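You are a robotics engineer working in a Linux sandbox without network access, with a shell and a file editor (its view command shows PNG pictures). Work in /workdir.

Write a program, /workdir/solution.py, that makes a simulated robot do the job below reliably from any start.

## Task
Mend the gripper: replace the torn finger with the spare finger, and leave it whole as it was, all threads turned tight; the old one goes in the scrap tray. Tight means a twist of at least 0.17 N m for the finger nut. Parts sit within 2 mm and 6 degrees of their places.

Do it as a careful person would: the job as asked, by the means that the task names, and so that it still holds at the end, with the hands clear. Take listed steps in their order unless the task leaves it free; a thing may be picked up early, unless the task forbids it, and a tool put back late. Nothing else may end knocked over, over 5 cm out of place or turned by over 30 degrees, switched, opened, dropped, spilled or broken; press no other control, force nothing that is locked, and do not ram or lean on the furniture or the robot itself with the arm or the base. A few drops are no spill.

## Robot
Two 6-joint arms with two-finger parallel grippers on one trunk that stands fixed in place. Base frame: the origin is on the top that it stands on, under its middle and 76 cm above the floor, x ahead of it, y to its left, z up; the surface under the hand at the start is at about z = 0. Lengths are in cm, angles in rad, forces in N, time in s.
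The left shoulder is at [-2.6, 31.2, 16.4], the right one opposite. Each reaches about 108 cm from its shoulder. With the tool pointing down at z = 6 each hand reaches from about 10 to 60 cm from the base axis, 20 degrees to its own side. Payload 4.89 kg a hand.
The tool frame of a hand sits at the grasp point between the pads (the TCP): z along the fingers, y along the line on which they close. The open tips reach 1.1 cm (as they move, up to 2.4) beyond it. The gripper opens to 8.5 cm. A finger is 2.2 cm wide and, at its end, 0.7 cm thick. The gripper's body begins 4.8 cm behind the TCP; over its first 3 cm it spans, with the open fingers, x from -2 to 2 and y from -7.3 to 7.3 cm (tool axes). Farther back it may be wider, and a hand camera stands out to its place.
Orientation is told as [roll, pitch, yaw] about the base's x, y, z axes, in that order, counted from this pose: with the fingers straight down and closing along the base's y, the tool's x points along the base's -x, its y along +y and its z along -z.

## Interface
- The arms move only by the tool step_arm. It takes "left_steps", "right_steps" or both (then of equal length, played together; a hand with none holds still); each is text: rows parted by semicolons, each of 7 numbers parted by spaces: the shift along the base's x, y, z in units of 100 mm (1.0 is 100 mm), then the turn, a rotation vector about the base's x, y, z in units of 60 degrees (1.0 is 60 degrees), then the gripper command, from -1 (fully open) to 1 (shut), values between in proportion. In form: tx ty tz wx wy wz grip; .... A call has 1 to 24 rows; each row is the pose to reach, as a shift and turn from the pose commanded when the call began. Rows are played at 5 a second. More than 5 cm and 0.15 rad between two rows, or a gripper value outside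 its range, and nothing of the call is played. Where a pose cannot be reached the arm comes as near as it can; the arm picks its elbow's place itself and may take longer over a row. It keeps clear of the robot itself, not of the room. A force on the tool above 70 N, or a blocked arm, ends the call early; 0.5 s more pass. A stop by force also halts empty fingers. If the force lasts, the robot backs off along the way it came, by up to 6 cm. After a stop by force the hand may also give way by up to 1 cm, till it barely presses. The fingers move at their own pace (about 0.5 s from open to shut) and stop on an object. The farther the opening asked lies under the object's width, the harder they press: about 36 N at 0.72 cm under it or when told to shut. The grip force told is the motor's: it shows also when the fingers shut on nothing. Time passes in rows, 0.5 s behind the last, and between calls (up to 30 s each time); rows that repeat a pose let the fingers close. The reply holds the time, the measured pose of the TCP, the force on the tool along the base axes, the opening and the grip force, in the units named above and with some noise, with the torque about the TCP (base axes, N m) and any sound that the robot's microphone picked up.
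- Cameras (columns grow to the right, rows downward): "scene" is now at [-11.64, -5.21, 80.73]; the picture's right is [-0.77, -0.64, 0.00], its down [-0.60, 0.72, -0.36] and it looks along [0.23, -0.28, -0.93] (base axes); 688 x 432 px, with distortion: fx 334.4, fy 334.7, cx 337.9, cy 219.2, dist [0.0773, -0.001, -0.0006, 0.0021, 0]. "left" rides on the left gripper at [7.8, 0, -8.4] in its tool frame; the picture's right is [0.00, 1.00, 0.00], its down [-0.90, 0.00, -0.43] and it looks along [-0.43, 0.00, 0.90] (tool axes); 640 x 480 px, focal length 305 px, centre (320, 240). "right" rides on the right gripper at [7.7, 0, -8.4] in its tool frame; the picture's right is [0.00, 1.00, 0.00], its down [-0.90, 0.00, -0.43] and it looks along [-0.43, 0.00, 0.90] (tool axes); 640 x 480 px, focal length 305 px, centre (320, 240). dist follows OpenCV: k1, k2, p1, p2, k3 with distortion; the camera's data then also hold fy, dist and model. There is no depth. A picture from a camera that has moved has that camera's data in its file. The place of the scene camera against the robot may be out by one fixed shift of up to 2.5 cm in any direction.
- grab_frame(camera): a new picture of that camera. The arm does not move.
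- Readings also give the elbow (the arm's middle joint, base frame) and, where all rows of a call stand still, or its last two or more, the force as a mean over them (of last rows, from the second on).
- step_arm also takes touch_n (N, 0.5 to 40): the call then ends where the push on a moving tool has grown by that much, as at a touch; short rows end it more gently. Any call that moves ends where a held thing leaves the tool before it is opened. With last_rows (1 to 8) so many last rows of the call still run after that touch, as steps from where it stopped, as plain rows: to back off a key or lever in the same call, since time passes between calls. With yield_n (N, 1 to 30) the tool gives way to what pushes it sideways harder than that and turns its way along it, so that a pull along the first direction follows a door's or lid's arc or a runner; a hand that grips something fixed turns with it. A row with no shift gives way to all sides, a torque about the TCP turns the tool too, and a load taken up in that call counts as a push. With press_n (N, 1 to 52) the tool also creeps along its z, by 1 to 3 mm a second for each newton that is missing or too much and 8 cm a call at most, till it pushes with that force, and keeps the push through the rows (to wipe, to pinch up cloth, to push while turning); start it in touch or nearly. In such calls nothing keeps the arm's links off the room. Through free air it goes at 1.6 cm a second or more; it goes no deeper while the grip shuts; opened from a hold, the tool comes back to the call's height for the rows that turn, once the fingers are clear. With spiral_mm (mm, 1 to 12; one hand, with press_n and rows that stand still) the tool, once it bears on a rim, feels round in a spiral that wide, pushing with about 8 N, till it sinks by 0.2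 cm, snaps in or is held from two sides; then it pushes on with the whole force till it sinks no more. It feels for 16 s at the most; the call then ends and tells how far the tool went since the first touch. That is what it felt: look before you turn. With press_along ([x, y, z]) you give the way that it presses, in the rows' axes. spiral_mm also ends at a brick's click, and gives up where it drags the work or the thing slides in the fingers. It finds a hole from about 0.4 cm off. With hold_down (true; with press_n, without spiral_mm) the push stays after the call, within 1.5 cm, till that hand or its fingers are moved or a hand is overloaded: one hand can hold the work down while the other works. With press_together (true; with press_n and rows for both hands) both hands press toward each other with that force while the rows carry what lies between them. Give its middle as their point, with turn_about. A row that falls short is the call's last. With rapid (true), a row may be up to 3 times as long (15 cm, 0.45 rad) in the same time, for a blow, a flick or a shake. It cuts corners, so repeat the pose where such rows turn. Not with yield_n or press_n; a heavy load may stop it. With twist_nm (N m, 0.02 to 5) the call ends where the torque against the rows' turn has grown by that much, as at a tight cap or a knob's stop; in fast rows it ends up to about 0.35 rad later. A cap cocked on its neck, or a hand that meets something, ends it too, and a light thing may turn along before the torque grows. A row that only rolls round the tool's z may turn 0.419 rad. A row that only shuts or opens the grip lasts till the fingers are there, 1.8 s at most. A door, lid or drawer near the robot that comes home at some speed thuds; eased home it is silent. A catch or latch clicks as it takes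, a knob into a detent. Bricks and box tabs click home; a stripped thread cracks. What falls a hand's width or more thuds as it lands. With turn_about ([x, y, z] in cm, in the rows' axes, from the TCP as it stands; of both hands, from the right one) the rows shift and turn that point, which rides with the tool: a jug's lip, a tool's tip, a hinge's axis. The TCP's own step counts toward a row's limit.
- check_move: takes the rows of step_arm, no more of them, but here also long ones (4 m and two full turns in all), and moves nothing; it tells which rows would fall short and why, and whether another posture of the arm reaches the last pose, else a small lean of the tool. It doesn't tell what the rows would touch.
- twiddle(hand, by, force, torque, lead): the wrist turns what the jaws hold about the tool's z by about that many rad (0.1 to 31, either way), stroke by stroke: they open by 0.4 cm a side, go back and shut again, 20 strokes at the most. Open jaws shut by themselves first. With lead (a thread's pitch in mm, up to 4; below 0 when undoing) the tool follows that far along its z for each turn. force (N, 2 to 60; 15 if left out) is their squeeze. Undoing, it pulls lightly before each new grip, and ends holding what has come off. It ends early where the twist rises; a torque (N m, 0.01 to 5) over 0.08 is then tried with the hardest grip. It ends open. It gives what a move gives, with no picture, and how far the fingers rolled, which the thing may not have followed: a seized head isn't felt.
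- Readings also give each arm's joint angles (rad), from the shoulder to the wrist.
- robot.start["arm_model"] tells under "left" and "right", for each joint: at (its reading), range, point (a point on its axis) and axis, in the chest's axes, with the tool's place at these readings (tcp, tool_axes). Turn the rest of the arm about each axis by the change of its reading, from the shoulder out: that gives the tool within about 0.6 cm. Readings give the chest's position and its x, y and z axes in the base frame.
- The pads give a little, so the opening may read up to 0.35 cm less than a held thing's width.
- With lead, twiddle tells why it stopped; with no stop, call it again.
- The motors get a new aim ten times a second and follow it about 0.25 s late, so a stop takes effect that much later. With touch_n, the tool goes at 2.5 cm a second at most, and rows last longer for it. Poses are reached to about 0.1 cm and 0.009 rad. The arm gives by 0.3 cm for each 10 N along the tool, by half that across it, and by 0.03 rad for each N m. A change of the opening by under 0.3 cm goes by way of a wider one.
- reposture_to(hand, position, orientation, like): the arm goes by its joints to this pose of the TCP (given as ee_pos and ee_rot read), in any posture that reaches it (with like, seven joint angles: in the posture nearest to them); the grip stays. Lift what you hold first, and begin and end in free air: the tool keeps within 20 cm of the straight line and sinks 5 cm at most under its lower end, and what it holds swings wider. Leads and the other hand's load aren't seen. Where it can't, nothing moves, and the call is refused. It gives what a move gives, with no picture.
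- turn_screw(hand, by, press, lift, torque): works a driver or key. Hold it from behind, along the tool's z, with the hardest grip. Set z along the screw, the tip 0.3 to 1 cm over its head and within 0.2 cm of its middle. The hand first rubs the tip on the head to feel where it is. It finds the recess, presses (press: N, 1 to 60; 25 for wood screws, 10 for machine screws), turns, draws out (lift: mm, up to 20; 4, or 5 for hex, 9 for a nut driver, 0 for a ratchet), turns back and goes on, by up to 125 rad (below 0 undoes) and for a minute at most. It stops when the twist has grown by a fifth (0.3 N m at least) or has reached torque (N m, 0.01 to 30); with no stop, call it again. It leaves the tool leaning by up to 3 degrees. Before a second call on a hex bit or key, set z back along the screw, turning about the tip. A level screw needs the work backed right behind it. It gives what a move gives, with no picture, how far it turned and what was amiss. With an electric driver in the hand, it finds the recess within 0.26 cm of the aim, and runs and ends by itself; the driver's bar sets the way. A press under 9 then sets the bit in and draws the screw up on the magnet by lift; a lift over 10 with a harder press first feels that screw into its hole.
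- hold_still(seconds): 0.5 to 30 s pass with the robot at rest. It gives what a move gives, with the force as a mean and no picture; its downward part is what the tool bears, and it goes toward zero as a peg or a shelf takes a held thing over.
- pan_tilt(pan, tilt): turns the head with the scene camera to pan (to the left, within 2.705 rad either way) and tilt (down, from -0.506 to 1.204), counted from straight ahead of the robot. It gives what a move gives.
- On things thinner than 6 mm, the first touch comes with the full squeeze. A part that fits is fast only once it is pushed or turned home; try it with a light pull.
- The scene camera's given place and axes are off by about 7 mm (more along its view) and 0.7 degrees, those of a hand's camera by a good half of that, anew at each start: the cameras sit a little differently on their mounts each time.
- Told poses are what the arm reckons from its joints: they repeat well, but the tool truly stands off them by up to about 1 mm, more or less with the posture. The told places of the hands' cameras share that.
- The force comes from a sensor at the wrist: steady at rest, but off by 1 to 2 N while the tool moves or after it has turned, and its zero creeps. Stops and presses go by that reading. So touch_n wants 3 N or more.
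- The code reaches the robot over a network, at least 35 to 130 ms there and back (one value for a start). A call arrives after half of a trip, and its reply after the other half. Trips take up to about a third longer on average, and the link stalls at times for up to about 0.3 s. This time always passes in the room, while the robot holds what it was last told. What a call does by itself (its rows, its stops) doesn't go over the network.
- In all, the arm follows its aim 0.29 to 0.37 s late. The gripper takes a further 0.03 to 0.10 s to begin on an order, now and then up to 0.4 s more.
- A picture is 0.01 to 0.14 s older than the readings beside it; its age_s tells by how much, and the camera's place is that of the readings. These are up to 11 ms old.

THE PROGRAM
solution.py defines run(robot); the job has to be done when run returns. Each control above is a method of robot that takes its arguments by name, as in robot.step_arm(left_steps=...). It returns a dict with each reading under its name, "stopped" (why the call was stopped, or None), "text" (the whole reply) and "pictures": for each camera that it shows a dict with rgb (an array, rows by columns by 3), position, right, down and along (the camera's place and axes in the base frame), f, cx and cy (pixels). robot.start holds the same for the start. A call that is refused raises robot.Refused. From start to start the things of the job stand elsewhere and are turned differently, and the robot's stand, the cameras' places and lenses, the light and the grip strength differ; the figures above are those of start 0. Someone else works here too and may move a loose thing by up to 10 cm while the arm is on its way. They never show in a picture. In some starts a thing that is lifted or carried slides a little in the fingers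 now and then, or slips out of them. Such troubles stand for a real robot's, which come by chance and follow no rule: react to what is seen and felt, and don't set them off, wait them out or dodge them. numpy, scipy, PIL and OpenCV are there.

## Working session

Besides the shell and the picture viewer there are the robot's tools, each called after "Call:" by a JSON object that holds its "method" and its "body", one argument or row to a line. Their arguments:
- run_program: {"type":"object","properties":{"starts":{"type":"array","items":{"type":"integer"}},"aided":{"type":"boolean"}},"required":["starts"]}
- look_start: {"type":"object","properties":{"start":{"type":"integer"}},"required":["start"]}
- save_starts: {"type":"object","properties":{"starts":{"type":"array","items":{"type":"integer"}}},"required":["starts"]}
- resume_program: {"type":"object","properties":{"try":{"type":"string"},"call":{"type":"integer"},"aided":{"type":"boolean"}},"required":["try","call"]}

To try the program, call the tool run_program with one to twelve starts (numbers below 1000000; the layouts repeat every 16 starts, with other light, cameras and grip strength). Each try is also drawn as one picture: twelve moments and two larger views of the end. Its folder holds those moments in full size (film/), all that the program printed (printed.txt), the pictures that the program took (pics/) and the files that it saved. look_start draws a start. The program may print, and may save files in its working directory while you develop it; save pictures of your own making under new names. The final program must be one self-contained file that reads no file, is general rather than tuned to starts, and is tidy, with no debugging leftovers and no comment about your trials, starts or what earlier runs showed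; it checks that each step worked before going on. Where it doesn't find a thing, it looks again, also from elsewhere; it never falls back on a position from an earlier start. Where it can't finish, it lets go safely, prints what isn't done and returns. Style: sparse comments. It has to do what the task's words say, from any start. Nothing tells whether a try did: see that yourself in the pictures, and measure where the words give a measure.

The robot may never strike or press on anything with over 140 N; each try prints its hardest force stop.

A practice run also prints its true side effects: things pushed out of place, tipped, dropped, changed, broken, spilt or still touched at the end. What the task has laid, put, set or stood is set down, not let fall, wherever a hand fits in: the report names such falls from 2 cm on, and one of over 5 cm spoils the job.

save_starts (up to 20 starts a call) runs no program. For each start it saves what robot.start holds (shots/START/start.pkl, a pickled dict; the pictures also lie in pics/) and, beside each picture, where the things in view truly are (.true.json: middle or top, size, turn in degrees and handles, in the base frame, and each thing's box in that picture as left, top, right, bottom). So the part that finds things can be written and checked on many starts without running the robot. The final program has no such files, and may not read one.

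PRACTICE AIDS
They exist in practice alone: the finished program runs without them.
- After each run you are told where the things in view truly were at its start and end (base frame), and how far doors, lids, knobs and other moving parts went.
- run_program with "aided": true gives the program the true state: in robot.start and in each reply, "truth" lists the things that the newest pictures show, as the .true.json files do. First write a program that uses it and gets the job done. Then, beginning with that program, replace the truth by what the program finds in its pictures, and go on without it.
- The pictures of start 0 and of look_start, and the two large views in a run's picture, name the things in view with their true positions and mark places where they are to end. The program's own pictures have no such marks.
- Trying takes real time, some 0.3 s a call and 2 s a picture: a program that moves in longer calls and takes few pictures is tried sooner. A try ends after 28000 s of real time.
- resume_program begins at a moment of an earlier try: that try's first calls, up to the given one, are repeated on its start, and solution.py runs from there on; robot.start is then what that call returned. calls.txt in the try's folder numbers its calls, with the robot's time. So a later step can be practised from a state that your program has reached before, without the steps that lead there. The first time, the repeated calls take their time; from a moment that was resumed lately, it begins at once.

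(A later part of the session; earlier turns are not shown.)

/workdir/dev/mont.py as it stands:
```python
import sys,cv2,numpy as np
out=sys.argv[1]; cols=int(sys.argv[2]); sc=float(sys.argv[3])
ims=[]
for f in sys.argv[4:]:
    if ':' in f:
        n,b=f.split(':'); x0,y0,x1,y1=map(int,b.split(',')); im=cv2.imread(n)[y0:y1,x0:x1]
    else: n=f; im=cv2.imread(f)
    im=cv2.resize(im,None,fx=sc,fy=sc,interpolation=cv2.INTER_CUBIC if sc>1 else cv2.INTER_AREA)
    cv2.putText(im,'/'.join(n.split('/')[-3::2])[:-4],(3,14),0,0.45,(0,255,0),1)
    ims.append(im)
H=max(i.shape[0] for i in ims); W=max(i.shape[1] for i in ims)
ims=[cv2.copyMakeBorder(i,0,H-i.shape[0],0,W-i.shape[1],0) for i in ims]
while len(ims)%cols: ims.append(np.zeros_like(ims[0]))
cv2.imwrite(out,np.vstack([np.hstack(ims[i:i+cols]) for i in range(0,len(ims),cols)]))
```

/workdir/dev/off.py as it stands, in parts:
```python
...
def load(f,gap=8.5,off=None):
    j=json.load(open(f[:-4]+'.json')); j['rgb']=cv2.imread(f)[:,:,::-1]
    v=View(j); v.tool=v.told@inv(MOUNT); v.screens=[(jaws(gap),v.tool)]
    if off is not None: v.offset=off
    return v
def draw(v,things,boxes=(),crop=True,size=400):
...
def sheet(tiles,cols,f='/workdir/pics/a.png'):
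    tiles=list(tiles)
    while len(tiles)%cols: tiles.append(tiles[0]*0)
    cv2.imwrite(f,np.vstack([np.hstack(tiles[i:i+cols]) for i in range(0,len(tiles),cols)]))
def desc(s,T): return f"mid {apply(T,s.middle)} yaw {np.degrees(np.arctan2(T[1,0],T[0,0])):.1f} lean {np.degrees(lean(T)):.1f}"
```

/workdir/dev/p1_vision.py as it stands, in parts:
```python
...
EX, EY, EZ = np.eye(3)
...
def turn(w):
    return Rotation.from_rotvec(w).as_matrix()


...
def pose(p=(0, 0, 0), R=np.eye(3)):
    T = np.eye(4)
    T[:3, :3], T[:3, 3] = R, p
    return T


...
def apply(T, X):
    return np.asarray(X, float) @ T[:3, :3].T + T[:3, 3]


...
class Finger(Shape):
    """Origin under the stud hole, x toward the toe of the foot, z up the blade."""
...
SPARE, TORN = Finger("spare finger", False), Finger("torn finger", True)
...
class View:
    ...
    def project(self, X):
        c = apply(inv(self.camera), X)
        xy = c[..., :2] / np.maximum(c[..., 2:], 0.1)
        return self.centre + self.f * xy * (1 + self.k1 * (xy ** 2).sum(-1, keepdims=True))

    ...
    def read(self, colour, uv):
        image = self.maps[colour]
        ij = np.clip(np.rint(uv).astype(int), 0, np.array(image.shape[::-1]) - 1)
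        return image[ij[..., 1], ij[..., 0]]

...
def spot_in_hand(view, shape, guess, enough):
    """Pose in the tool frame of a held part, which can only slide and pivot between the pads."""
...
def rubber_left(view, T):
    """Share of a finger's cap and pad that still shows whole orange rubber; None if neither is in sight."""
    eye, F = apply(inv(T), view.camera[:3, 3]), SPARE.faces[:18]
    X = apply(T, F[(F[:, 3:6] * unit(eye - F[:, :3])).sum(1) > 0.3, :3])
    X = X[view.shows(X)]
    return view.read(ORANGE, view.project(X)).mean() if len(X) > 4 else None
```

```bash
cd /workdir; awk '/== fit_spare/{f=1} f' runs/015_start4/log.txt | grep -v 'check:' | cut -c1-210 | sed -n 1,125p
```

```text
== fit_spare
   state 69 again 0
== fetch spare finger
== find spare finger
[71] 286.1 step l [19.44, -27.34, 14.97] [0.004, -0.002, 1.252] gap 3.39 F [-0.1, 0.3, -0.1] M [-0.04, -0.03, 0.0]  
[72] pic torn [12.8, 2.5, 2.8] -89.0 0
   spot_part (4.6s): spare finger 0.89 [ 18.274 -30.789   2.444] -150 0 | 0.89 [ 18.274 -30.789   2.444] -150 0 | 0.47 [24.63  -7.959  2.429] 69 0
== grip spare finger
[75] 293.1 step l [20.2, -29.7, 8.62] [0.007, 0.0, 0.515] gap 3.39 F [0.5, -0.2, -1.1] M [0.06, 0.04, -0.05]  
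[76] pic 
   refit spare finger 0.95 [ 18.282 -30.751   2.415] -150 0
[77] 296.2 step l [20.21, -29.63, 4.42] [-0.005, -0.001, 0.515] gap 3.39 F [0.4, 0.7, 0.3] M [-0.11, 0.06, 0.0] 5  
[78] 298.1 step l [20.21, -29.63, 4.43] [-0.005, -0.001, 0.515] gap 1.79 F [0.2, 0.59, 0.47] M [-0.09, 0.01, -0.01]  
[79] pic spare [18.3, -30.8, 2.4] -150.0 1
   spot_in_hand (0.0s): [4.191 0.022 4.593] pitch 0.6 share 0.74 guess [4.312 0.    4.426] pitch -0.1
== hover
[81] 301.6 step l [13.96, -17.71, 14.04] [0.0, -0.007, 1.571] gap 1.79 F [-0.4, 0.2, -0.1] M [-0.03, -0.07, 0.04]  
[82] pic spare [14.0, -19.9, 11.3] -90.0 5
   spot_in_hand (0.0s): [ 4.308 -0.003  4.536] pitch -2.0 share 0.56 guess [4.191 0.022 4.593] pitch 0.6
   check_load (0.1s): True in hand [ 4.421 -0.025  4.364] pitch -2.7 -> [ 13.986 -22.101   9.645] yaw -90.0 lean 2.3
[83] 303.1 step l [13.98, -17.83, 13.25] [0.0, -0.04, 1.576] gap 1.79 F [-0.3, -2.7, 1.7] M [-0.34, -0.05, 0.05]  
[84] 304.3 step l [13.98, -17.83, 13.22] [0.0, -0.04, 1.576] gap 1.79 F [-0.4, -2.5, 0.2] M [-0.3, -0.05, 0.07]  
[85] 305.6 step l [13.97, -17.83, 13.25] [0.0, -0.04, 1.578] gap 1.79 F [0.0, -3.1, 0.7] M [-0.27, -0.1, 0.08]  
[86] 306.9 step l [13.91, -17.82, 13.22] [-0.005, -0.04, 1.58] gap 1.79 F [1.1, -3.1, 1.6] M [-0.3, -0.08, 0.12]  
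[87] 308.2 step l [13.9, -17.82, 13.21] [-0.005, -0.04, 1.58] gap 1.79 F [1.6, -2.8, 1.1] M [-0.3, 0.0, 0.09]  
[88] 309.5 step l [13.93, -17.82, 13.27] [-0.003, -0.04, 1.58] gap 1.79 F [0.9, -3.3, 1.1] M [-0.29, -0.09, 0.11]  
[89] 310.8 step l [13.9, -17.82, 13.24] [-0.005, -0.04, 1.58] gap 1.79 F [0.6, -3.4, 0.2] M [-0.23, -0.13, 0.1]  
[90] 312.1 step l [13.9, -17.82, 13.24] [-0.005, -0.04, 1.58] gap 1.79 F [0.8, -3.5, 1.0] M [-0.22, -0.12, 0.13]  
   line_up (0.0s): miss [ 0.04  -0.093  0.105] aim [-0. -0.  0.]
[91] 314.7 step l [13.96, -17.83, 12.37] [-0.003, -0.042, 1.578] gap 1.79 F [0.3, -2.1, 0.5] M [-0.28, 0.05, -0.02] 3  
[92] pic spare [14.0, -20.1, 9.7] -90.0 2
   spot_in_hand (0.0s): [ 4.638 -0.007  3.931] pitch -7.9 share 0.69 guess [ 4.308 -0.003  4.536] pitch -2.0
   check_load (0.1s): True in hand [ 4.733 -0.029  3.747] pitch -8.6 -> [ 14.034 -22.401   8.428] yaw -89.7 lean 6.2
!! fit_spare: Blocked the spare finger does not go onto the stud
== recover
[93] 316.2 step l [13.93, -17.75, 14.79] [-0.002, -0.049, 1.578] gap 1.79 F [-0.2, 0.2, -0.7] M [-0.01, -0.05, -0.04]  
== fit_spare
   state 93 again 1
== hover
[95] 317.3 step l [13.84, -17.76, 14.19] [-0.002, -0.147, 1.576] gap 1.79 F [0.2, 0.4, 2.7] M [-0.2, 0.04, -0.03]  
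[96] pic spare [13.8, -19.7, 11.4] -90.0 7
   spot_in_hand (0.0s): [ 4.688 -0.022  3.865] pitch -7.6 share 0.66 guess [ 4.638 -0.007  3.931] pitch -7.9
   check_load (0.1s): True in hand [ 4.733 -0.029  3.747] pitch -8.6 -> [ 13.898 -21.893   9.79 ] yaw -89.8 lean 0.2
[97] 318.8 step l [13.87, -17.86, 13.19] [-0.004, -0.145, 1.58] gap 1.79 F [1.4, -1.1, 2.9] M [-0.21, -0.04, 0.05]  
   line_up (0.0s): miss [ 0.007 -0.092  0.2  ] aim [-0. -0.  0.]
[98] 319.9 step l [13.91, -17.87, 13.05] [-0.004, -0.145, 1.578] gap 1.79 F [0.3, -1.0, -0.2] M [0.04, 0.0, -0.03] 3 stopped in row 3 (left hand): TOUCH 
[99] pic spare [13.9, -19.9, 10.7] -90.0 2
   spot_in_hand (0.0s): [ 4.701 -0.005  4.197] pitch -9.6 share 0.72 guess [ 4.638 -0.007  3.931] pitch -7.9
   check_load (0.1s): True in hand [ 4.791 -0.027  4.011] pitch -10.2 -> [ 13.983 -22.031   8.389] yaw -89.6 lean 1.9
!! fit_spare: Blocked the spare finger does not go onto the stud
== recover
[100] 321.4 step l [13.88, -17.79, 15.57] [-0.005, -0.152, 1.578] gap 1.79 F [0.2, -0.2, -0.6] M [0.03, 0.05, -0.04]  
== fit_spare
   state 100 again 2
== hover
[102] 322.5 step l [13.87, -18.0, 14.44] [0.0, -0.181, 1.578] gap 1.79 F [-0.2, 0.1, -0.6] M [-0.01, -0.03, -0.03]  
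[103] pic spare [13.9, -20.0, 12.0] -90.0 0
   spot_in_hand (0.0s): [ 4.725 -0.014  4.148] pitch -9.5 share 0.79 guess [ 4.701 -0.005  4.197] pitch -9.6
   check_load (0.1s): True in hand [ 4.791 -0.027  4.011] pitch -10.2 -> [ 13.926 -21.99    9.632] yaw -89.6 lean 0.1
[104] 323.9 step l [13.87, -17.98, 13.4] [0.0, -0.181, 1.578] gap 1.79 F [0.4, -0.5, -0.4] M [0.07, 0.05, 0.0]  
   line_up (0.0s): miss [-0.021  0.059 -0.006] aim [ 0. -0.  0.]
[105] 326.6 step l [13.94, -18.0, 12.62] [0.0, -0.176, 1.579] gap 1.79 F [0.9, -2.6, -0.1] M [-0.12, -0.04, 0.05] 3  
[106] pic spare [13.9, -20.0, 10.2] -90.0 1
   spot_in_hand (0.0s): [4.711 0.005 4.164] pitch -9.6 share 0.77 guess [ 4.701 -0.005  4.197] pitch -9.6
   check_load (0.1s): True in hand [ 4.791 -0.027  4.011] pitch -10.2 -> [ 14.    -22.014   7.832] yaw -89.5 lean 0.1
[107] 329.0 step l [13.95, -18.04, 11.84] [0.0, -0.18, 1.578] gap 1.79 F [1.0, -1.2, -1.3] M [0.0, -0.04, -0.01] 3 stopped in row 8 (left hand): TOUCH 
[108] 330.7 step l [13.93, -18.03, 11.92] [-0.003, -0.175, 1.579] gap 1.79 F [1.98, -2.63, -1.32] M [-0.19, -0.09, 0.0]  
[109] 331.8 step l [13.92, -18.04, 12.05] [0.0, -0.182, 1.578] gap 1.79 F [0.3, 0.1, 0.0] M [-0.02, 0.01, -0.02]  
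[110] 334.2 step l [13.96, -18.07, 11.46] [0.0, -0.182, 1.578] gap 1.79 F [0.5, 0.2, 0.3] M [-0.01, 0.07, 0.03] 3 stopped in row 9 (left hand): TOUCH 
[111] pic spare [14.0, -20.0, 9.0] -90.0 0
   spot_in_hand (0.0s): [4.726 0.001 4.138] pitch -9.6 share 0.85 guess [ 4.701 -0.005  4.197] pitch -9.6
   check_load (0.1s): True in hand [ 4.791 -0.027  4.011] pitch -10.2 -> [ 14.016 -22.055   6.648] yaw -89.6 lean 0.2
[112] 336.3 step l [13.96, -18.07, 11.46] [0.0, -0.182, 1.578] gap 3.39 F [0.43, 0.31, -0.15] M [-0.08, 0.05, 0.02]  
[114] 337.6 step l [13.92, -17.67, 15.22] [0.002, -0.002, 1.578] gap 3.39 F [-0.5, -0.2, -0.4] M [0.03, -0.09, -0.03]  
[115] pic 
   refit spare finger 0.99 [ 13.9   -19.848   8.89 ] -89 1
seated (np.float64(0.9886095275270178), array([[  0.018,   1.   ,   0.015,  13.903],
       [ -1.   ,   0.018,  -0.   , -21.917],
       [ -0.001,  -0.015,   1.   ,   6.464],
       [  0.   ,   0.   ,   0.   ,   1.   ]]))
== screw_nut_on
   state 115 again 0
== fetch nut
== find nut
[117] 339.7 step l [10.43, -25.48, 14.99] [0.0, 0.0, 0.986] gap 3.39 F [0.3, 0.8, -0.5] M [-0.11, 0.05, -0.06]  
[118] pic 
   spot_part (0.1s): nut 0.96 [  8.395 -28.333   1.605] 0 0 | 0.57 [  8.75  -28.04    1.617] 180 180 | 0.38 [  8.946 -27.451   1.005] 63 78
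== grip nut
[125] 345.4 step l [8.39, -28.31, 7.64] [0.001, 0.005, -1.558] gap 3.9 F [0.8, -0.9, -0.5] M [0.16, 0.11, -0.18]  
[126] pic nut [14.9, -27.9, 1.0] -71.0 79
   refit nut 0.00 [  8.395 -28.332   1.605] 90 0
!! grip: Blocked the nut is no longer in its place
!! fetch: Blocked the nut is no longer in its place
!! screw_nut_on: Blocked the nut is no longer in its place
== recover
[127] 347.1 step l [8.36, -28.34, 11.85] [0.001, 0.005, -1.558] gap 3.9 F [0.4, -0.4, -1.5] M [0.09, 0.04, -0.22]  
== screw_nut_on
   state 127 again 1
== fetch nut
== find nut
[129] 349.1 step l [6.46, -31.28, 14.97] [-0.005, 0.002, -2.152] gap 3.9 F [0.4, -0.5, -1.1] M [0.14, 0.04, -0.23]  
[130] pic 
   spot_part (0.1s): nut 0.83 [ 14.872 -27.737   1.059] 3 78 | 0.59 [ 26.649 -49.672   1.603] 180 180 | 0.53 [ 14.056 -27.862   1.594] 180 180
== pick_up nut
!! pick_up: Failure the nut lies where it cannot be gripped
!! fetch: Failure the nut lies where it cannot be gripped
!! screw_nut_on: Failure the nut lies where it cannot be gripped
== recover
[131] 351.6 step l [6.46, -31.3, 19.22] [-0.005, 0.002, -2.152] gap 3.9 F [0.3, -0.7, -2.3] M [0.15, 0.03, -0.23]  
[132] 352.7 step l [6.47, -31.28, 20.02] [-0.005, 0.002, -2.152] gap 3.9 F [0.7, -0.3, -1.4] M [0.1, 0.06, -0.22]  
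Stopped: the nut lies where it cannot be gripped. Not done: screw the nut on tight.
```

```bash
cd /workdir; cat runs/015_start5/log.txt | cut -c1-220; ls runs/015_start5/pics; head -30 runs/015_start4/log.txt | grep -i 'survey\|refit\|fit '| cut -c1-220
```

```text
[1] 2.0 step r [47.84, -49.32, 49.91] [0.0, -0.001, -0.002] gap 8.52 F [-0.1, -0.1, -0.8] M [0.01, -0.01, -0.02]  
[2] 4.2 step r [29.86, -39.68, 49.93] [0.0, -0.001, -0.002] gap 8.52 F [0.6, 0.1, -0.5] M [0.0, 0.08, 0.0]  
[3] 9.6 step r [-17.56, -37.6, 49.93] [0.0, -0.003, 2.857] gap 8.52 F [-0.8, 1.3, -0.5] M [0.03, -0.19, 0.23]  
[5] 12.2 step l [21.96, -12.06, 29.97] [0.0, 0.0, 0.0] gap 8.52 F [0.8, 0.9, 1.2] M [-0.12, 0.12, -0.01]  
[6] pic spare [4.7, -13.3, 2.4] 27.0 0; nut [14.0, -4.9, 9.0] -90.0 0; nut [14.0, -17.1, 9.0] -90.0 0; torn [14.0, -15.1, 9.0] -90.0 0; scrap [12.8, 7.5, 1.4] -90.0 0
[8] 16.3 step l [12.4, -15.93, 18.59] [0.0, 0.002, -1.794] gap 8.52 F [2.3, 0.4, 1.5] M [0.01, 0.45, 0.05]  
[9] pic 
   fit nut ['[ 14.001 -17.132   7.4  ] yaw -0.0 lean 0.0', '[13.945 -4.85   7.4  ] yaw 0.0 lean 0.0'] 0.90
[11] 20.3 step l [9.86, -10.1, 24.63] [0.0, 0.002, 2.894] gap 8.52 F [3.1, -0.6, -0.3] M [0.16, 0.59, 0.06]  
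[12] pic 
   fit nut ['[ 13.937 -17.089   7.401] yaw 0.0 lean 0.0', '[13.939 -4.811  7.399] yaw 0.0 lean 0.0'] 0.92
[14] 23.6 step l [11.99, -13.2, 28.55] [0.003, 0.004, -2.189] gap 8.52 F [2.4, 0.1, 0.3] M [0.05, 0.49, 0.05]  
[15] pic 
   fit nut ['[ 13.928 -17.066   7.401] yaw 0.0 lean 0.0', '[13.947 -4.849  7.4  ] yaw 0.0 lean 0.0'] 0.93
[17] 28.9 step l [18.38, -10.02, 18.62] [0.002, 0.0, 0.206] gap 8.52 F [0.5, 0.8, 1.3] M [-0.14, 0.06, -0.02]  
[18] pic 
   fit nut ['[ 13.946 -17.081   7.4  ] yaw 0.0 lean 0.0', '[13.95  -4.848  7.401] yaw 0.0 lean 0.0'] 0.93
!! survey: Failure neither finger looks torn
== recover
[19] 30.8 step l [18.38, -10.07, 22.8] [0.002, 0.0, 0.206] gap 8.52 F [0.5, 0.4, -1.0] M [-0.06, 0.07, -0.03]  
[20] 32.0 step l [18.38, -10.06, 22.79] [0.002, 0.0, 0.206] gap 8.52 F [0.49, 0.26, -0.83] M [-0.04, 0.04, -0.02]  
Stopped: neither finger looks torn. Not done: take the nut off, put the torn finger in the scrap tray, fit the spare finger, screw the nut on tight.
000_left.json
000_left.png
000_right.json
000_right.png
000_scene.json
000_scene.png
007_left.json
007_left.png
011_left.json
011_left.png
014_left.json
014_left.png
018_left.json
018_left.png
022_left.json
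022_left.png
   fit nut ['[13.943 -9.781  7.4  ] yaw 0.0 lean 0.0', '[ 14.046 -21.935   7.4  ] yaw -0.0 lean 0.0'] 0.89
   fit nut ['[13.932 -9.789  7.4  ] yaw 0.0 lean 0.0', '[ 14.025 -22.008   7.399] yaw -0.0 lean 0.0'] 0.83
   fit nut ['[13.916 -9.784  7.4  ] yaw 0.0 lean 0.0', '[ 14.037 -22.016   7.399] yaw -0.0 lean 0.0'] 0.87
   fit nut ['[13.922 -9.776  7.4  ] yaw 0.0 lean 0.0', '[ 14.005 -22.013   7.398] yaw -0.0 lean 0.0'] 0.86
   refit nut 0.85 [ 13.946 -21.99    8.998] -90 0
   survey (9.1s): seat [ 13.946 -21.989   6.598] yaw -89.6 lean 0.0 offset [ 0.074  0.535 -0.727] [0.    0.004 0.004]
```

```bash
cd /workdir; cat dev/off.py; ls runs/015_start4/pics | grep png | tr '\n' ' '; grep -c ' pic' runs/015_start4/log.txt; grep ' pic' runs/015_start4/log.txt | cut -c1-6 | tr '\n' ' '; cat runs/015_start4/pics/007_left.json | head -40
```

```text
import sys,json,time; sys.path.insert(0,'/workdir/dev')
from p1_vision import *
np.set_printoptions(precision=3,suppress=True,linewidth=170)
MOUNT=pose([7.68,0,-8.45],np.array([[0,1,0],[-.9023,0,-.431],[-.431,0,.9023]]).T)
MOUNT[:3,:3]=Rotation.from_matrix(MOUNT[:3,:3]).as_matrix()
def load(f,gap=8.5,off=None):
    j=json.load(open(f[:-4]+'.json')); j['rgb']=cv2.imread(f)[:,:,::-1]
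    v=View(j); v.tool=v.told@inv(MOUNT); v.screens=[(jaws(gap),v.tool)]
    if off is not None: v.offset=off
    return v
def draw(v,things,boxes=(),crop=True,size=400):
    lines=[Outline(v,s,T) for s,T in things]
    if crop:
        uv=np.vstack([v.project(apply(T,s.solid.skin)) for s,T in things]); c=(uv.min(0)+uv.max(0))/2; S=max(np.ptp(uv,axis=0).max()/2+12,30); W=H=size
    else: c=np.array([320,240.]); S=320; W,H=size,size*3//4
    z=W/2/S; o=np.array([W/2,H/2])
    im=cv2.warpAffine(v.rgb[:,:,::-1].astype(np.uint8),np.array([[z,0,o[0]-z*c[0]],[0,z,o[1]-z*c[1]]]),(W,H),flags=cv2.INTER_CUBIC)
    P=lambda p:tuple(np.clip(np.round((p-c)*z+o),-9999,9999).astype(int).tolist())
    for l in lines:
        for p,n,b in zip(l.uv,l.normal,l.bright): cv2.line(im,P(p),P(p+n*3/z),(0,255,255) if b else (0,255,0),1)
    for B,T in boxes:
        for lo,hi in zip(B.lo,B.hi):
            C=np.array(list(product(*zip(lo,hi)))); uv=v.project(apply(T,C))
            for i,k in combinations(range(8),2):
                if bin(i^k).count('1')==1: cv2.line(im,P(uv[i]),P(uv[k]),(255,0,255),1)
    return im
def sheet(tiles,cols,f='/workdir/pics/a.png'):
    tiles=list(tiles)
    while len(tiles)%cols: tiles.append(tiles[0]*0)
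    cv2.imwrite(f,np.vstack([np.hstack(tiles[i:i+cols]) for i in range(0,len(tiles),cols)]))
def desc(s,T): return f"mid {apply(T,s.middle)} yaw {np.degrees(np.arctan2(T[1,0],T[0,0])):.1f} lean {np.degrees(lean(T)):.1f}"
000_left.png 000_right.png 000_scene.png 008_left.png 012_left.png 015_left.png 019_left.png 022_left.png 026_left.png 032_left.png 040_left.png 055_left.png 065_left.png 071_left.png 083_left.png 087_left.png 091_left.png 094_left.png 105_left.png 109_left.png 112_left.png 116_left.png 119_left.png 125_left.png 129_left.png 132_left.png 140_left.png 145_left.png 27
[7] pi [10] p [13] p [16] p [19] p [22] p [27] p [32] p [47] p [56] p [61] p [72] p [76] p [79] p [82] p [92] p [96] p [99] p [103]  [106]  [111]  [115]  [118]  [126]  [130]  == pic !! pic cat: runs/015_start4/pics/007_left.json: No such file or directory
```

```bash
cd /workdir; cat > dev/t_hand.py <<'E'
from off import *
off=pose([0.074,0.535,-0.727],turn([0,0.004,0.004]))
fs=['091','094','105','109','112','116','119','125']
def H_(x,y,z,p): return pose([x,y,z],turn(np.radians(p)*EY)@np.diag([1.,-1,-1])) 
def hd(H): return f"{H[:3,3]} pitch {np.degrees(np.arctan2(H[0,2],-H[2,2])):.1f}"
g=pose([4.191,0.022,4.593],np.diag([1.,-1,-1]))
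tiles=[]
for f in fs:
    v=load(f'/workdir/runs/015_start4/pics/{f}_left.png',1.8,off)
    t=time.process_time()
    H0,s0=spot_in_hand(v,SPARE,g,0.0)
    H,s=spot_in_hand(v,SPARE,g,2.0)
    print(f,'local',hd(H0),f'{s0:.2f}','wide',hd(H),f'{s:.2f}',desc(SPARE,v.tool@H),f'{time.process_time()-t:.1f}s')
    tiles.append(draw(v,[(SPARE,v.tool@H)],size=380))
sheet(tiles,4)
E
cd dev; OMP_NUM_THREADS=1 python3 t_hand.py
```

```text
091 local [4.165 0.027 4.606] pitch 0.6 0.86 wide [4.175 0.033 4.592] pitch 0.7 0.89 mid [ 18.317 -30.633   2.277] yaw -150.3 lean 0.7 0.1s
094 local [ 4.278 -0.003  4.562] pitch -1.8 0.56 wide [3.947 0.005 5.443] pitch 5.2 0.70 mid [ 13.915 -19.801  11.187] yaw -89.9 lean 5.6 0.1s
105 local [ 4.615 -0.     3.939] pitch -7.8 0.67 wide [4.269 0.02  4.968] pitch -0.0 0.75 mid [ 13.896 -19.915   9.733] yaw -89.6 lean 2.3 0.1s
109 local [4.41  0.004 4.599] pitch -3.1 0.72 wide [4.41  0.004 4.599] pitch -3.1 0.72 mid [ 13.804 -19.609  11.6  ] yaw -89.6 lean 5.4 0.1s
112 local [4.34  0.025 4.614] pitch -8.5 0.55 wide [4.654 0.025 4.235] pitch -9.9 0.68 mid [ 13.86  -19.716  10.565] yaw -89.4 lean 1.7 0.1s
116 local [4.209 0.039 4.751] pitch -6.3 0.46 wide [4.698 0.007 4.163] pitch -9.4 0.70 mid [ 13.84  -19.836  11.968] yaw -89.5 lean 0.9 0.1s
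119 local [4.499 0.034 4.406] pitch -8.1 0.55 wide [4.679 0.016 4.181] pitch -9.7 0.69 mid [ 13.877 -19.818  10.147] yaw -89.4 lean 0.4 0.1s
125 local [4.234 0.036 4.713] pitch -6.4 0.57 wide [4.702 0.01  4.149] pitch -9.5 0.82 mid [ 13.92  -19.879   9.   ] yaw -89.5 lean 0.9 0.1s
```

View /workdir/pics/a.png

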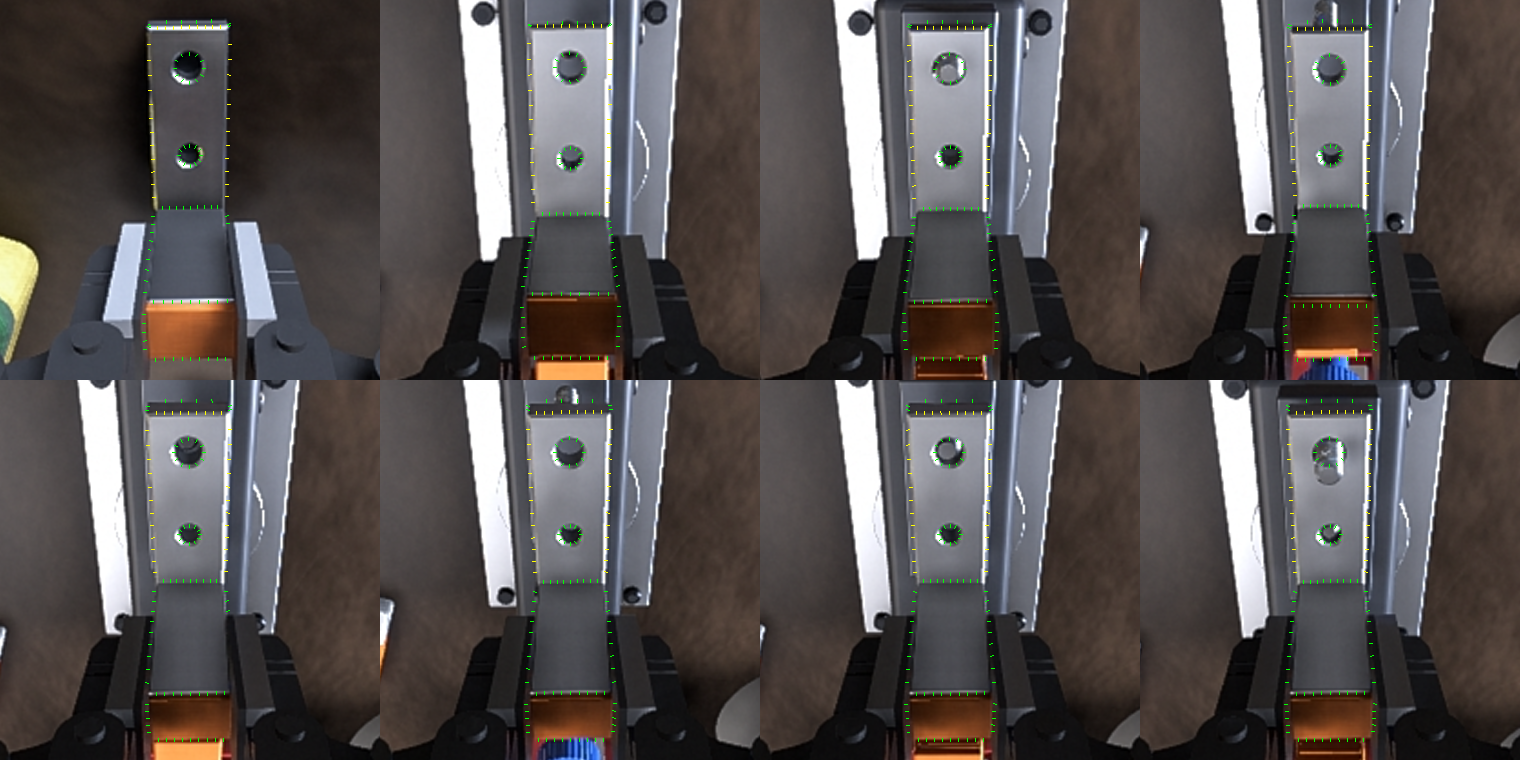

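```bash
cd /workdir; cat > dev/t_torn.py <<'E'
from off import *
import re,glob
tiles=[]
for run in sorted(glob.glob('/workdir/runs/015_start*')):
    L=open(run+'/log.txt').read()
    m=re.findall(r"fit nut \['\[(.*?)\].*?'\[(.*?)\]",L)[-1]
    a,b=[np.array(x.split(),float)-0.8*EZ for x in m]
    if a[1]>b[1]: a,b=b,a
    o=re.search(r"offset \[(.*?)\] \[(.*?)\]",L)
    off=pose(np.array(o[1].split(),float),turn(np.array(o[2].split(),float))) if o else np.eye(4)
    seats=[pose(p,turn(np.arctan2(*(p-q)[1::-1])*EZ)) for p,q in ((a,b),(b,a))]
    fs=sorted(glob.glob(run+'/pics/*_left.png'))[1:6]
    vs=[load(f,8.5,off) for f in fs]
    print(run[-7:],[[None if (r:=rubber_left(v,T)) is None else round(float(r),2) for v in vs] for T in seats])
    for T in seats:
        for v in (vs[1],vs[4]):
            S=Finger('x',False); S.fixed_edges=S.fixed_edges[:1]
            tiles.append(draw(v,[(S,T)],size=190))
sheet(tiles,8)
E
cd dev; OMP_NUM_THREADS=1 python3 t_torn.py
```

```text
_start0 [[0.48, 0.51, 0.52, 0.49, 0.49], [1.0, 1.0, 1.0, 1.0, 1.0]]
start12 [[0.53, 0.56, 0.55, 0.57, 0.53], [1.0, 1.0, 0.99, 1.0, 1.0]]
_start2 [[0.19, 0.25, 0.24, 0.21, 0.3], [1.0, 1.0, 1.0, 1.0, 1.0]]
_start4 [[0.18, 0.17, 0.14, 0.2, 0.23], [1.0, 1.0, 1.0, 0.93, 1.0]]
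_start5 [[0.11, 0.39, 0.1, 0.3, 0.23], [0.62, 0.37, 0.36, 0.3, 0.78]]
_start7 [[0.31, 0.35, 0.33, 0.28, 0.4], [1.0, 1.0, 0.9, 0.9, 1.0]]
```

View /workdir/pics/a.png

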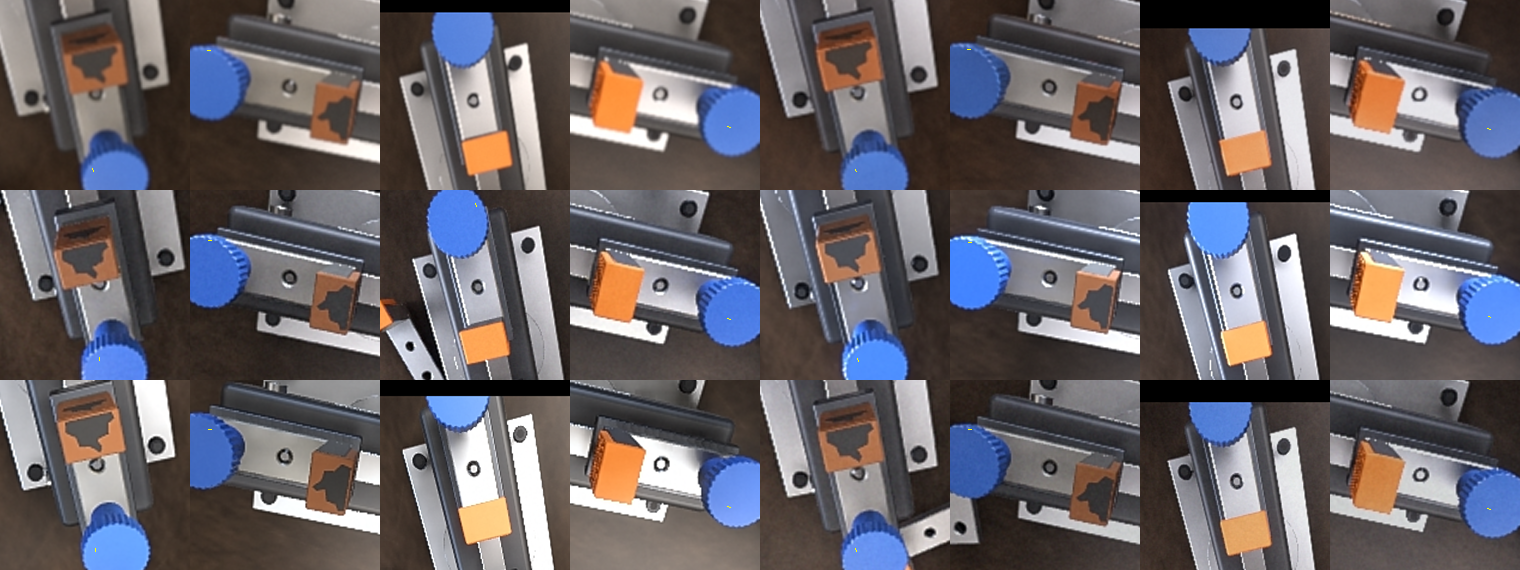

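```bash
cd /workdir; cat > dev/t_torn2.py <<'E'
from off import *
import re,glob
for run in sorted(glob.glob('/workdir/runs/015_start*')):
    L=open(run+'/log.txt').read()
    m=re.findall(r"fit nut \['\[(.*?)\].*?'\[(.*?)\]",L)[-1]
    a,b=[np.array(x.split(),float)-0.8*EZ for x in m]
    if a[1]>b[1]: a,b=b,a
    o=re.search(r"offset \[(.*?)\] \[(.*?)\]",L)
    off=pose(np.array(o[1].split(),float),turn(np.array(o[2].split(),float))) if o else np.eye(4)
    seats=[pose(p,turn(np.arctan2(*(p-q)[1::-1])*EZ)) for p,q in ((a,b),(b,a))]
    fs=sorted(glob.glob(run+'/pics/*_left.png'))[1:6]
    for f in fs[:5:2]:
        v=load(f,8.5,off); out=[]
        for T in seats:
            uv=np.rint(v.project(apply(T,SPARE.faces[:9,:3]))).astype(int); c=cv2.GaussianBlur(v.rgb,(0,0),.8)[uv[:,1].clip(0,479),uv[:,0].clip(0,639)]
            w=(c[:,0]-c[:,2])/(c[:,0]+20); i=np.argsort(w)
            out.append(f"{c[i[1]].astype(int)} {w[i[1]]:.2f} {c[i[-2]].astype(int)} {w[i[-2]]:.2f} hue {(c[i[-2],1]-c[i[-2],2])/(c[i[-2],0]-c[i[-2],2]):.2f}")
        print(run[-3:],' | '.join(out),'| bench',np.median(v.rgb[100:300,:].reshape(-1,3),0))
E
cd dev; OMP_NUM_THREADS=1 python3 t_torn2.py; python3 mont.py /workdir/pics/a.png 3 0.8 ../runs/015_start5/pics/0{07,11,14,18,22}_left.png
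```

```text
rt0 [76 67 61] 0.16 [177 108  70] 0.54 hue 0.36 | [254 168  73] 0.66 [254 161  66] 0.69 hue 0.51 | bench [72. 60. 50.]
rt0 [76 66 62] 0.15 [172 106  67] 0.55 hue 0.37 | [254 160  80] 0.63 [254 160  79] 0.64 hue 0.46 | bench [66. 51. 43.]
rt0 [65 60 56] 0.10 [159  96  60] 0.55 hue 0.37 | [254 150  65] 0.69 [254 147  59] 0.71 hue 0.45 | bench [75. 58. 51.]
t12 [69 57 51] 0.20 [165  96  61] 0.56 hue 0.33 | [242 156  93] 0.57 [240 146  80] 0.61 hue 0.42 | bench [74. 62. 55.]
t12 [83 71 65] 0.17 [196 115  73] 0.57 hue 0.34 | [253 179 117] 0.50 [254 174 109] 0.53 hue 0.45 | bench [76. 56. 47.]
t12 [56 49 45] 0.15 [143  81  51] 0.56 hue 0.33 | [227 137  76] 0.61 [227 124  59] 0.68 hue 0.39 | bench [77. 59. 54.]
rt2 [65 64 66] -0.02 [162 105  74] 0.48 hue 0.35 | [254 159  74] 0.66 [254 151  69] 0.67 hue 0.45 | bench [63. 57. 50.]
rt2 [78 77 80] -0.03 [187 124  91] 0.46 hue 0.35 | [254 183 100] 0.56 [254 184  99] 0.57 hue 0.55 | bench [71. 59. 57.]
rt2 [59 57 59] -0.00 [145  93  63] 0.49 hue 0.37 | [247 144  66] 0.68 [244 139  61] 0.69 hue 0.43 | bench [61. 51. 47.]
rt4 [77 77 84] -0.06 [185 123  89] 0.47 hue 0.36 | [254 187 105] 0.54 [254 186 102] 0.55 hue 0.55 | bench [66. 61. 56.]
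rt4 [80 81 88] -0.08 [190 128  95] 0.45 hue 0.35 | [254 193 117] 0.50 [254 191 114] 0.51 hue 0.55 | bench [74. 61. 56.]
rt4 [73 74 80] -0.08 [172 113  80] 0.48 hue 0.36 | [254 178  98] 0.57 [254 176  95] 0.58 hue 0.51 | bench [74. 60. 59.]
rt5 [81 73 69] 0.11 [121  91  74] 0.33 hue 0.36 | [212 169 137] 0.32 [254 190 112] 0.52 hue 0.55 | bench [90. 81. 70.]
rt5 [88 86 83] 0.05 [116  87  71] 0.33 hue 0.36 | [228 185 140] 0.35 [254 203 131] 0.45 hue 0.58 | bench [80. 64. 55.]
rt5 [64 61 60] 0.05 [151 101  73] 0.46 hue 0.36 | [243 191 143] 0.38 [252 149  70] 0.67 hue 0.44 | bench [90. 74. 66.]
rt7 [62 58 59] 0.03 [146  93  64] 0.49 hue 0.36 | [225 152  86] 0.56 [222 147  81] 0.58 hue 0.47 | bench [66. 58. 53.]
rt7 [68 65 65] 0.03 [161 104  71] 0.50 hue 0.37 | [210 155  98] 0.48 [210 155  97] 0.49 hue 0.51 | bench [65. 50. 45.]
rt7 [52 50 49] 0.04 [123  76  51] 0.50 hue 0.35 | [206 137  76] 0.57 [206 126  64] 0.63 hue 0.43 | bench [69. 58. 54.]
```

View /workdir/pics/a.png

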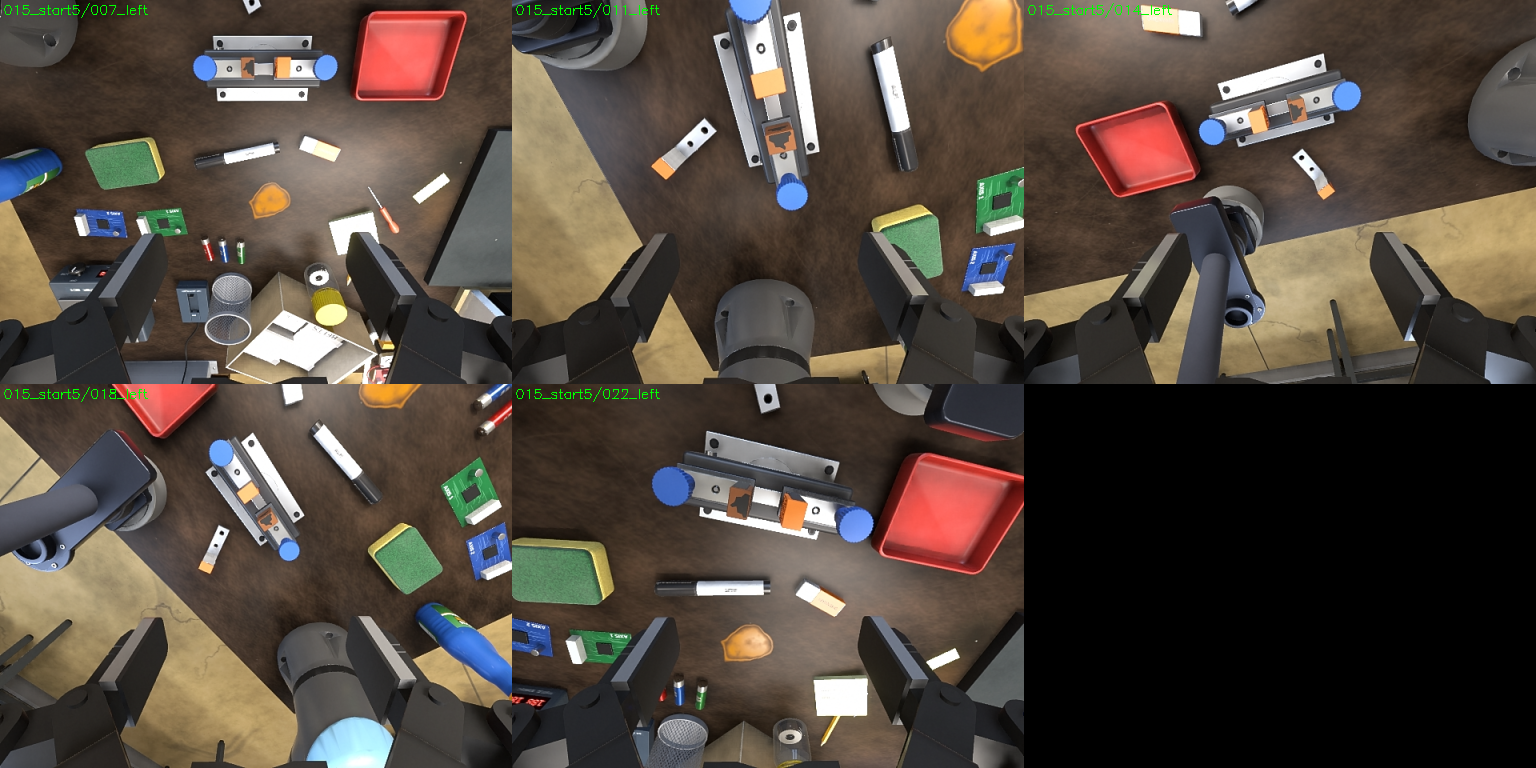

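```bash
cd /workdir; for s in 0 2; do awk '/nut at/{f=1} f' runs/015_start$s/log.txt | grep -v check | cut -c1-330 | head -24; done
```

```text
nut at [ 13.99  -22.13    8.072]
[126] 364.1 step l [14.0, -22.12, 11.38] [0.0, -0.002, 2.85] gap 2.29 F [1.1, -3.6, 2.3] M [1.05, 0.19, 0.16] 3  
nut at [ 13.997 -22.108   7.962]
[127] 366.0 step l [14.0, -22.12, 11.38] [0.0, -0.002, 2.852] gap 2.29 F [0.2, 0.4, -0.5] M [-0.01, 0.02, -0.02] 5 stopped in row 7 (left hand): TOUCH 
[128] 435.7 twid l [14.0, -22.07, 11.13] [0.005, 0.012, 2.332] gap 3.32 F [0.04, 0.13, -0.85] M [-0.06, -0.03, -0.02] left 31 15 0.26 1.0  
[129] 502.6 twid l [13.98, -22.1, 10.9] [0.0, -0.012, -1.098] gap 3.4 F [-0.15, 1.06, 0.1] M [-0.21, 0.0, -0.06] left 31 15 0.26 1.0 the twist at the wrist rose to the torque asked for 
[130] 504.5 step l [13.99, -22.1, 10.92] [0.0, -0.012, -1.098] gap 2.29 F [-0.02, 0.99, 0.6] M [-0.22, -0.01, -0.07]  
[131] 505.6 step l [13.99, -22.1, 10.92] [-0.002, -0.012, -1.107] gap 2.29 F [1.0, 1.2, 1.2] M [-0.01, -0.06, -0.18] 0.22 stopped in row 3 (left hand): the torque grew by the amount asked 
twist True
[132] 507.5 step l [13.99, -22.1, 10.91] [-0.002, -0.012, -1.096] gap 3.93 F [0.03, 0.2, -0.22] M [-0.02, 0.01, 0.01]  
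[133] 509.0 step l [13.99, -22.08, 14.92] [-0.002, -0.012, -1.096] gap 3.93 F [-0.3, -0.2, -0.5] M [0.01, -0.04, 0.0]  
[135] 514.2 step l [13.98, -17.81, 15.23] [0.0, 0.005, 1.571] gap 3.93 F [-0.8, 3.2, 1.9] M [-0.73, -0.09, -0.1]  
[136] pic nut [14.0, -22.1, 9.0] -67.0 0
   refit nut 0.89 [ 13.978 -22.096   8.904] -90 0
on stud True [[  0.      1.      0.     13.996]
 [ -1.      0.      0.    -22.117]
 [  0.      0.      1.      7.399]
 [  0.      0.      0.      1.   ]]
[137] 516.5 step l [13.97, -17.8, 23.2] [0.0, 0.005, 1.571] gap 3.93 F [-0.5, 2.9, 1.7] M [-0.69, -0.04, -0.12]  
nut at [ 14.044 -27.15    8.066]
[253] 443.0 step l [14.04, -27.15, 11.35] [0.0, 0.0, 2.859] gap 2.23 F [-8.8, 1.0, 3.2] M [0.1, -1.26, -0.15] 3  
nut at [ 14.081 -27.165   7.986]
[254] 444.8 step l [14.04, -27.15, 11.35] [0.0, 0.0, 2.859] gap 2.23 F [0.3, 0.3, -0.8] M [0.01, 0.04, -0.02] 5 stopped in row 6 (left hand): TOUCH 
[255] 504.0 twid l [14.06, -27.11, 11.03] [-0.004, 0.016, 2.342] gap 3.28 F [0.69, 0.28, -0.32] M [-0.01, 0.11, -0.02] left 31 15 0.26 1.0  
[256] 565.5 twid l [14.05, -27.15, 10.76] [-0.002, 0.009, 2.347] gap 3.28 F [0.68, 0.14, -0.3] M [-0.03, 0.09, -0.01] left 31 15 0.26 1.0  
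[257] 587.8 twid l [14.03, -27.16, 10.75] [0.007, 0.004, -2.349] gap 3.28 F [0.84, 0.03, -0.29] M [0.01, 0.1, -0.01] left 31 15 0.26 1.0 the twist at the wrist rose to the torque asked for 
[258] 589.7 step l [14.03, -27.16, 10.76] [0.007, 0.004, -2.349] gap 2.23 F [0.59, -0.12, 0.35] M [0.19, -0.03, -0.05]  
[259] 590.9 step l [14.02, -27.16, 10.76] [0.007, 0.004, -2.36] gap 2.23 F [0.6, 0.4, 0.1] M [-0.05, 0.1, -0.23] 0.22 stopped in row 3 (left hand): the torque grew by the amount asked 
twist True
[260] 592.8 step l [14.03, -27.16, 10.76] [0.007, 0.004, -2.353] gap 3.89 F [0.16, 0.51, 0.4] M [-0.05, 0.03, 0.02]  
[261] 594.4 step l [14.02, -27.14, 14.8] [0.007, 0.004, -2.353] gap 3.89 F [-0.4, 0.3, 0.4] M [-0.05, -0.06, -0.01]  
!! travel: Blocked there is no clear way for the arm
!! screw_nut_on: Blocked there is no clear way for the arm
== recover
[274] 597.2 step l [14.0, -27.16, 18.94] [0.007, 0.004, -2.353] gap 3.89 F [0.6, 0.3, 0.4] M [-0.05, 0.1, 0.0]  
== screw_nut_on
   state 274 again 2
== fetch nut
== find nut
[276] 599.0 step l [14.11, -20.98, 26.98] [0.002, 0.0, -2.054] gap 3.89 F [0.6, 0.5, -0.5] M [-0.08, 0.09, -0.01]  
[277] pic nut [14.0, -27.1, 9.0] 33.0 0
   spot_part (0.2s): nut 0.60 [ 12.368 -32.263   0.994] 170 78 | 0.57 [ 13.07  -32.015   1.599] 180 180 | 0.56 [ 45.734 -28.339   1.002] 178 78
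!! travel: Blocked there is no clear way for the arm
```

```bash
cd /workdir; python3 - <<'E'
import json
j=json.load(open([f for f in __import__('glob').glob('shots/0/**/*scene.true.json',recursive=True)][0]))
for t in (j if isinstance(j,list) else j.get('things',j)):
    if any(k in t['name'] for k in ('nut','finger','grip','tray')): print(t)
E
```

```text
{'name': 'gripper finger', 'centre': [14.0, -12.0, 9.0], 'size': [5.9, 1.8, 4.8], 'yaw': 90.0, 'tilt': 0, 'foot_top_z': [6.6, 11.5], 'box': [259, 226, 282, 258]}
{'name': 'spare finger', 'centre': [2.6, -27.1, 2.4], 'size': [5.9, 1.8, 4.8], 'yaw': -158.0, 'tilt': 0, 'foot_top_z': [0.0, 4.9], 'box': [339, 223, 364, 243]}
{'name': 'finger nut', 'centre': [14.0, -9.9, 9.0], 'size': [2.3, 2.3, 3.2], 'yaw': -90.0, 'tilt': 0, 'foot_top_z': [7.4, 10.6], 'box': [255, 242, 267, 255]}
{'name': 'finger nut', 'centre': [14.0, -22.1, 9.0], 'size': [2.3, 2.3, 3.2], 'yaw': -90.0, 'tilt': 0, 'foot_top_z': [7.4, 10.6], 'box': [294, 202, 305, 215]}
{'name': 'torn finger', 'centre': [14.0, -20.1, 9.0], 'size': [5.9, 1.8, 4.8], 'yaw': -90.0, 'tilt': 0, 'foot_top_z': [6.6, 11.5], 'box': [280, 211, 307, 230]}
```

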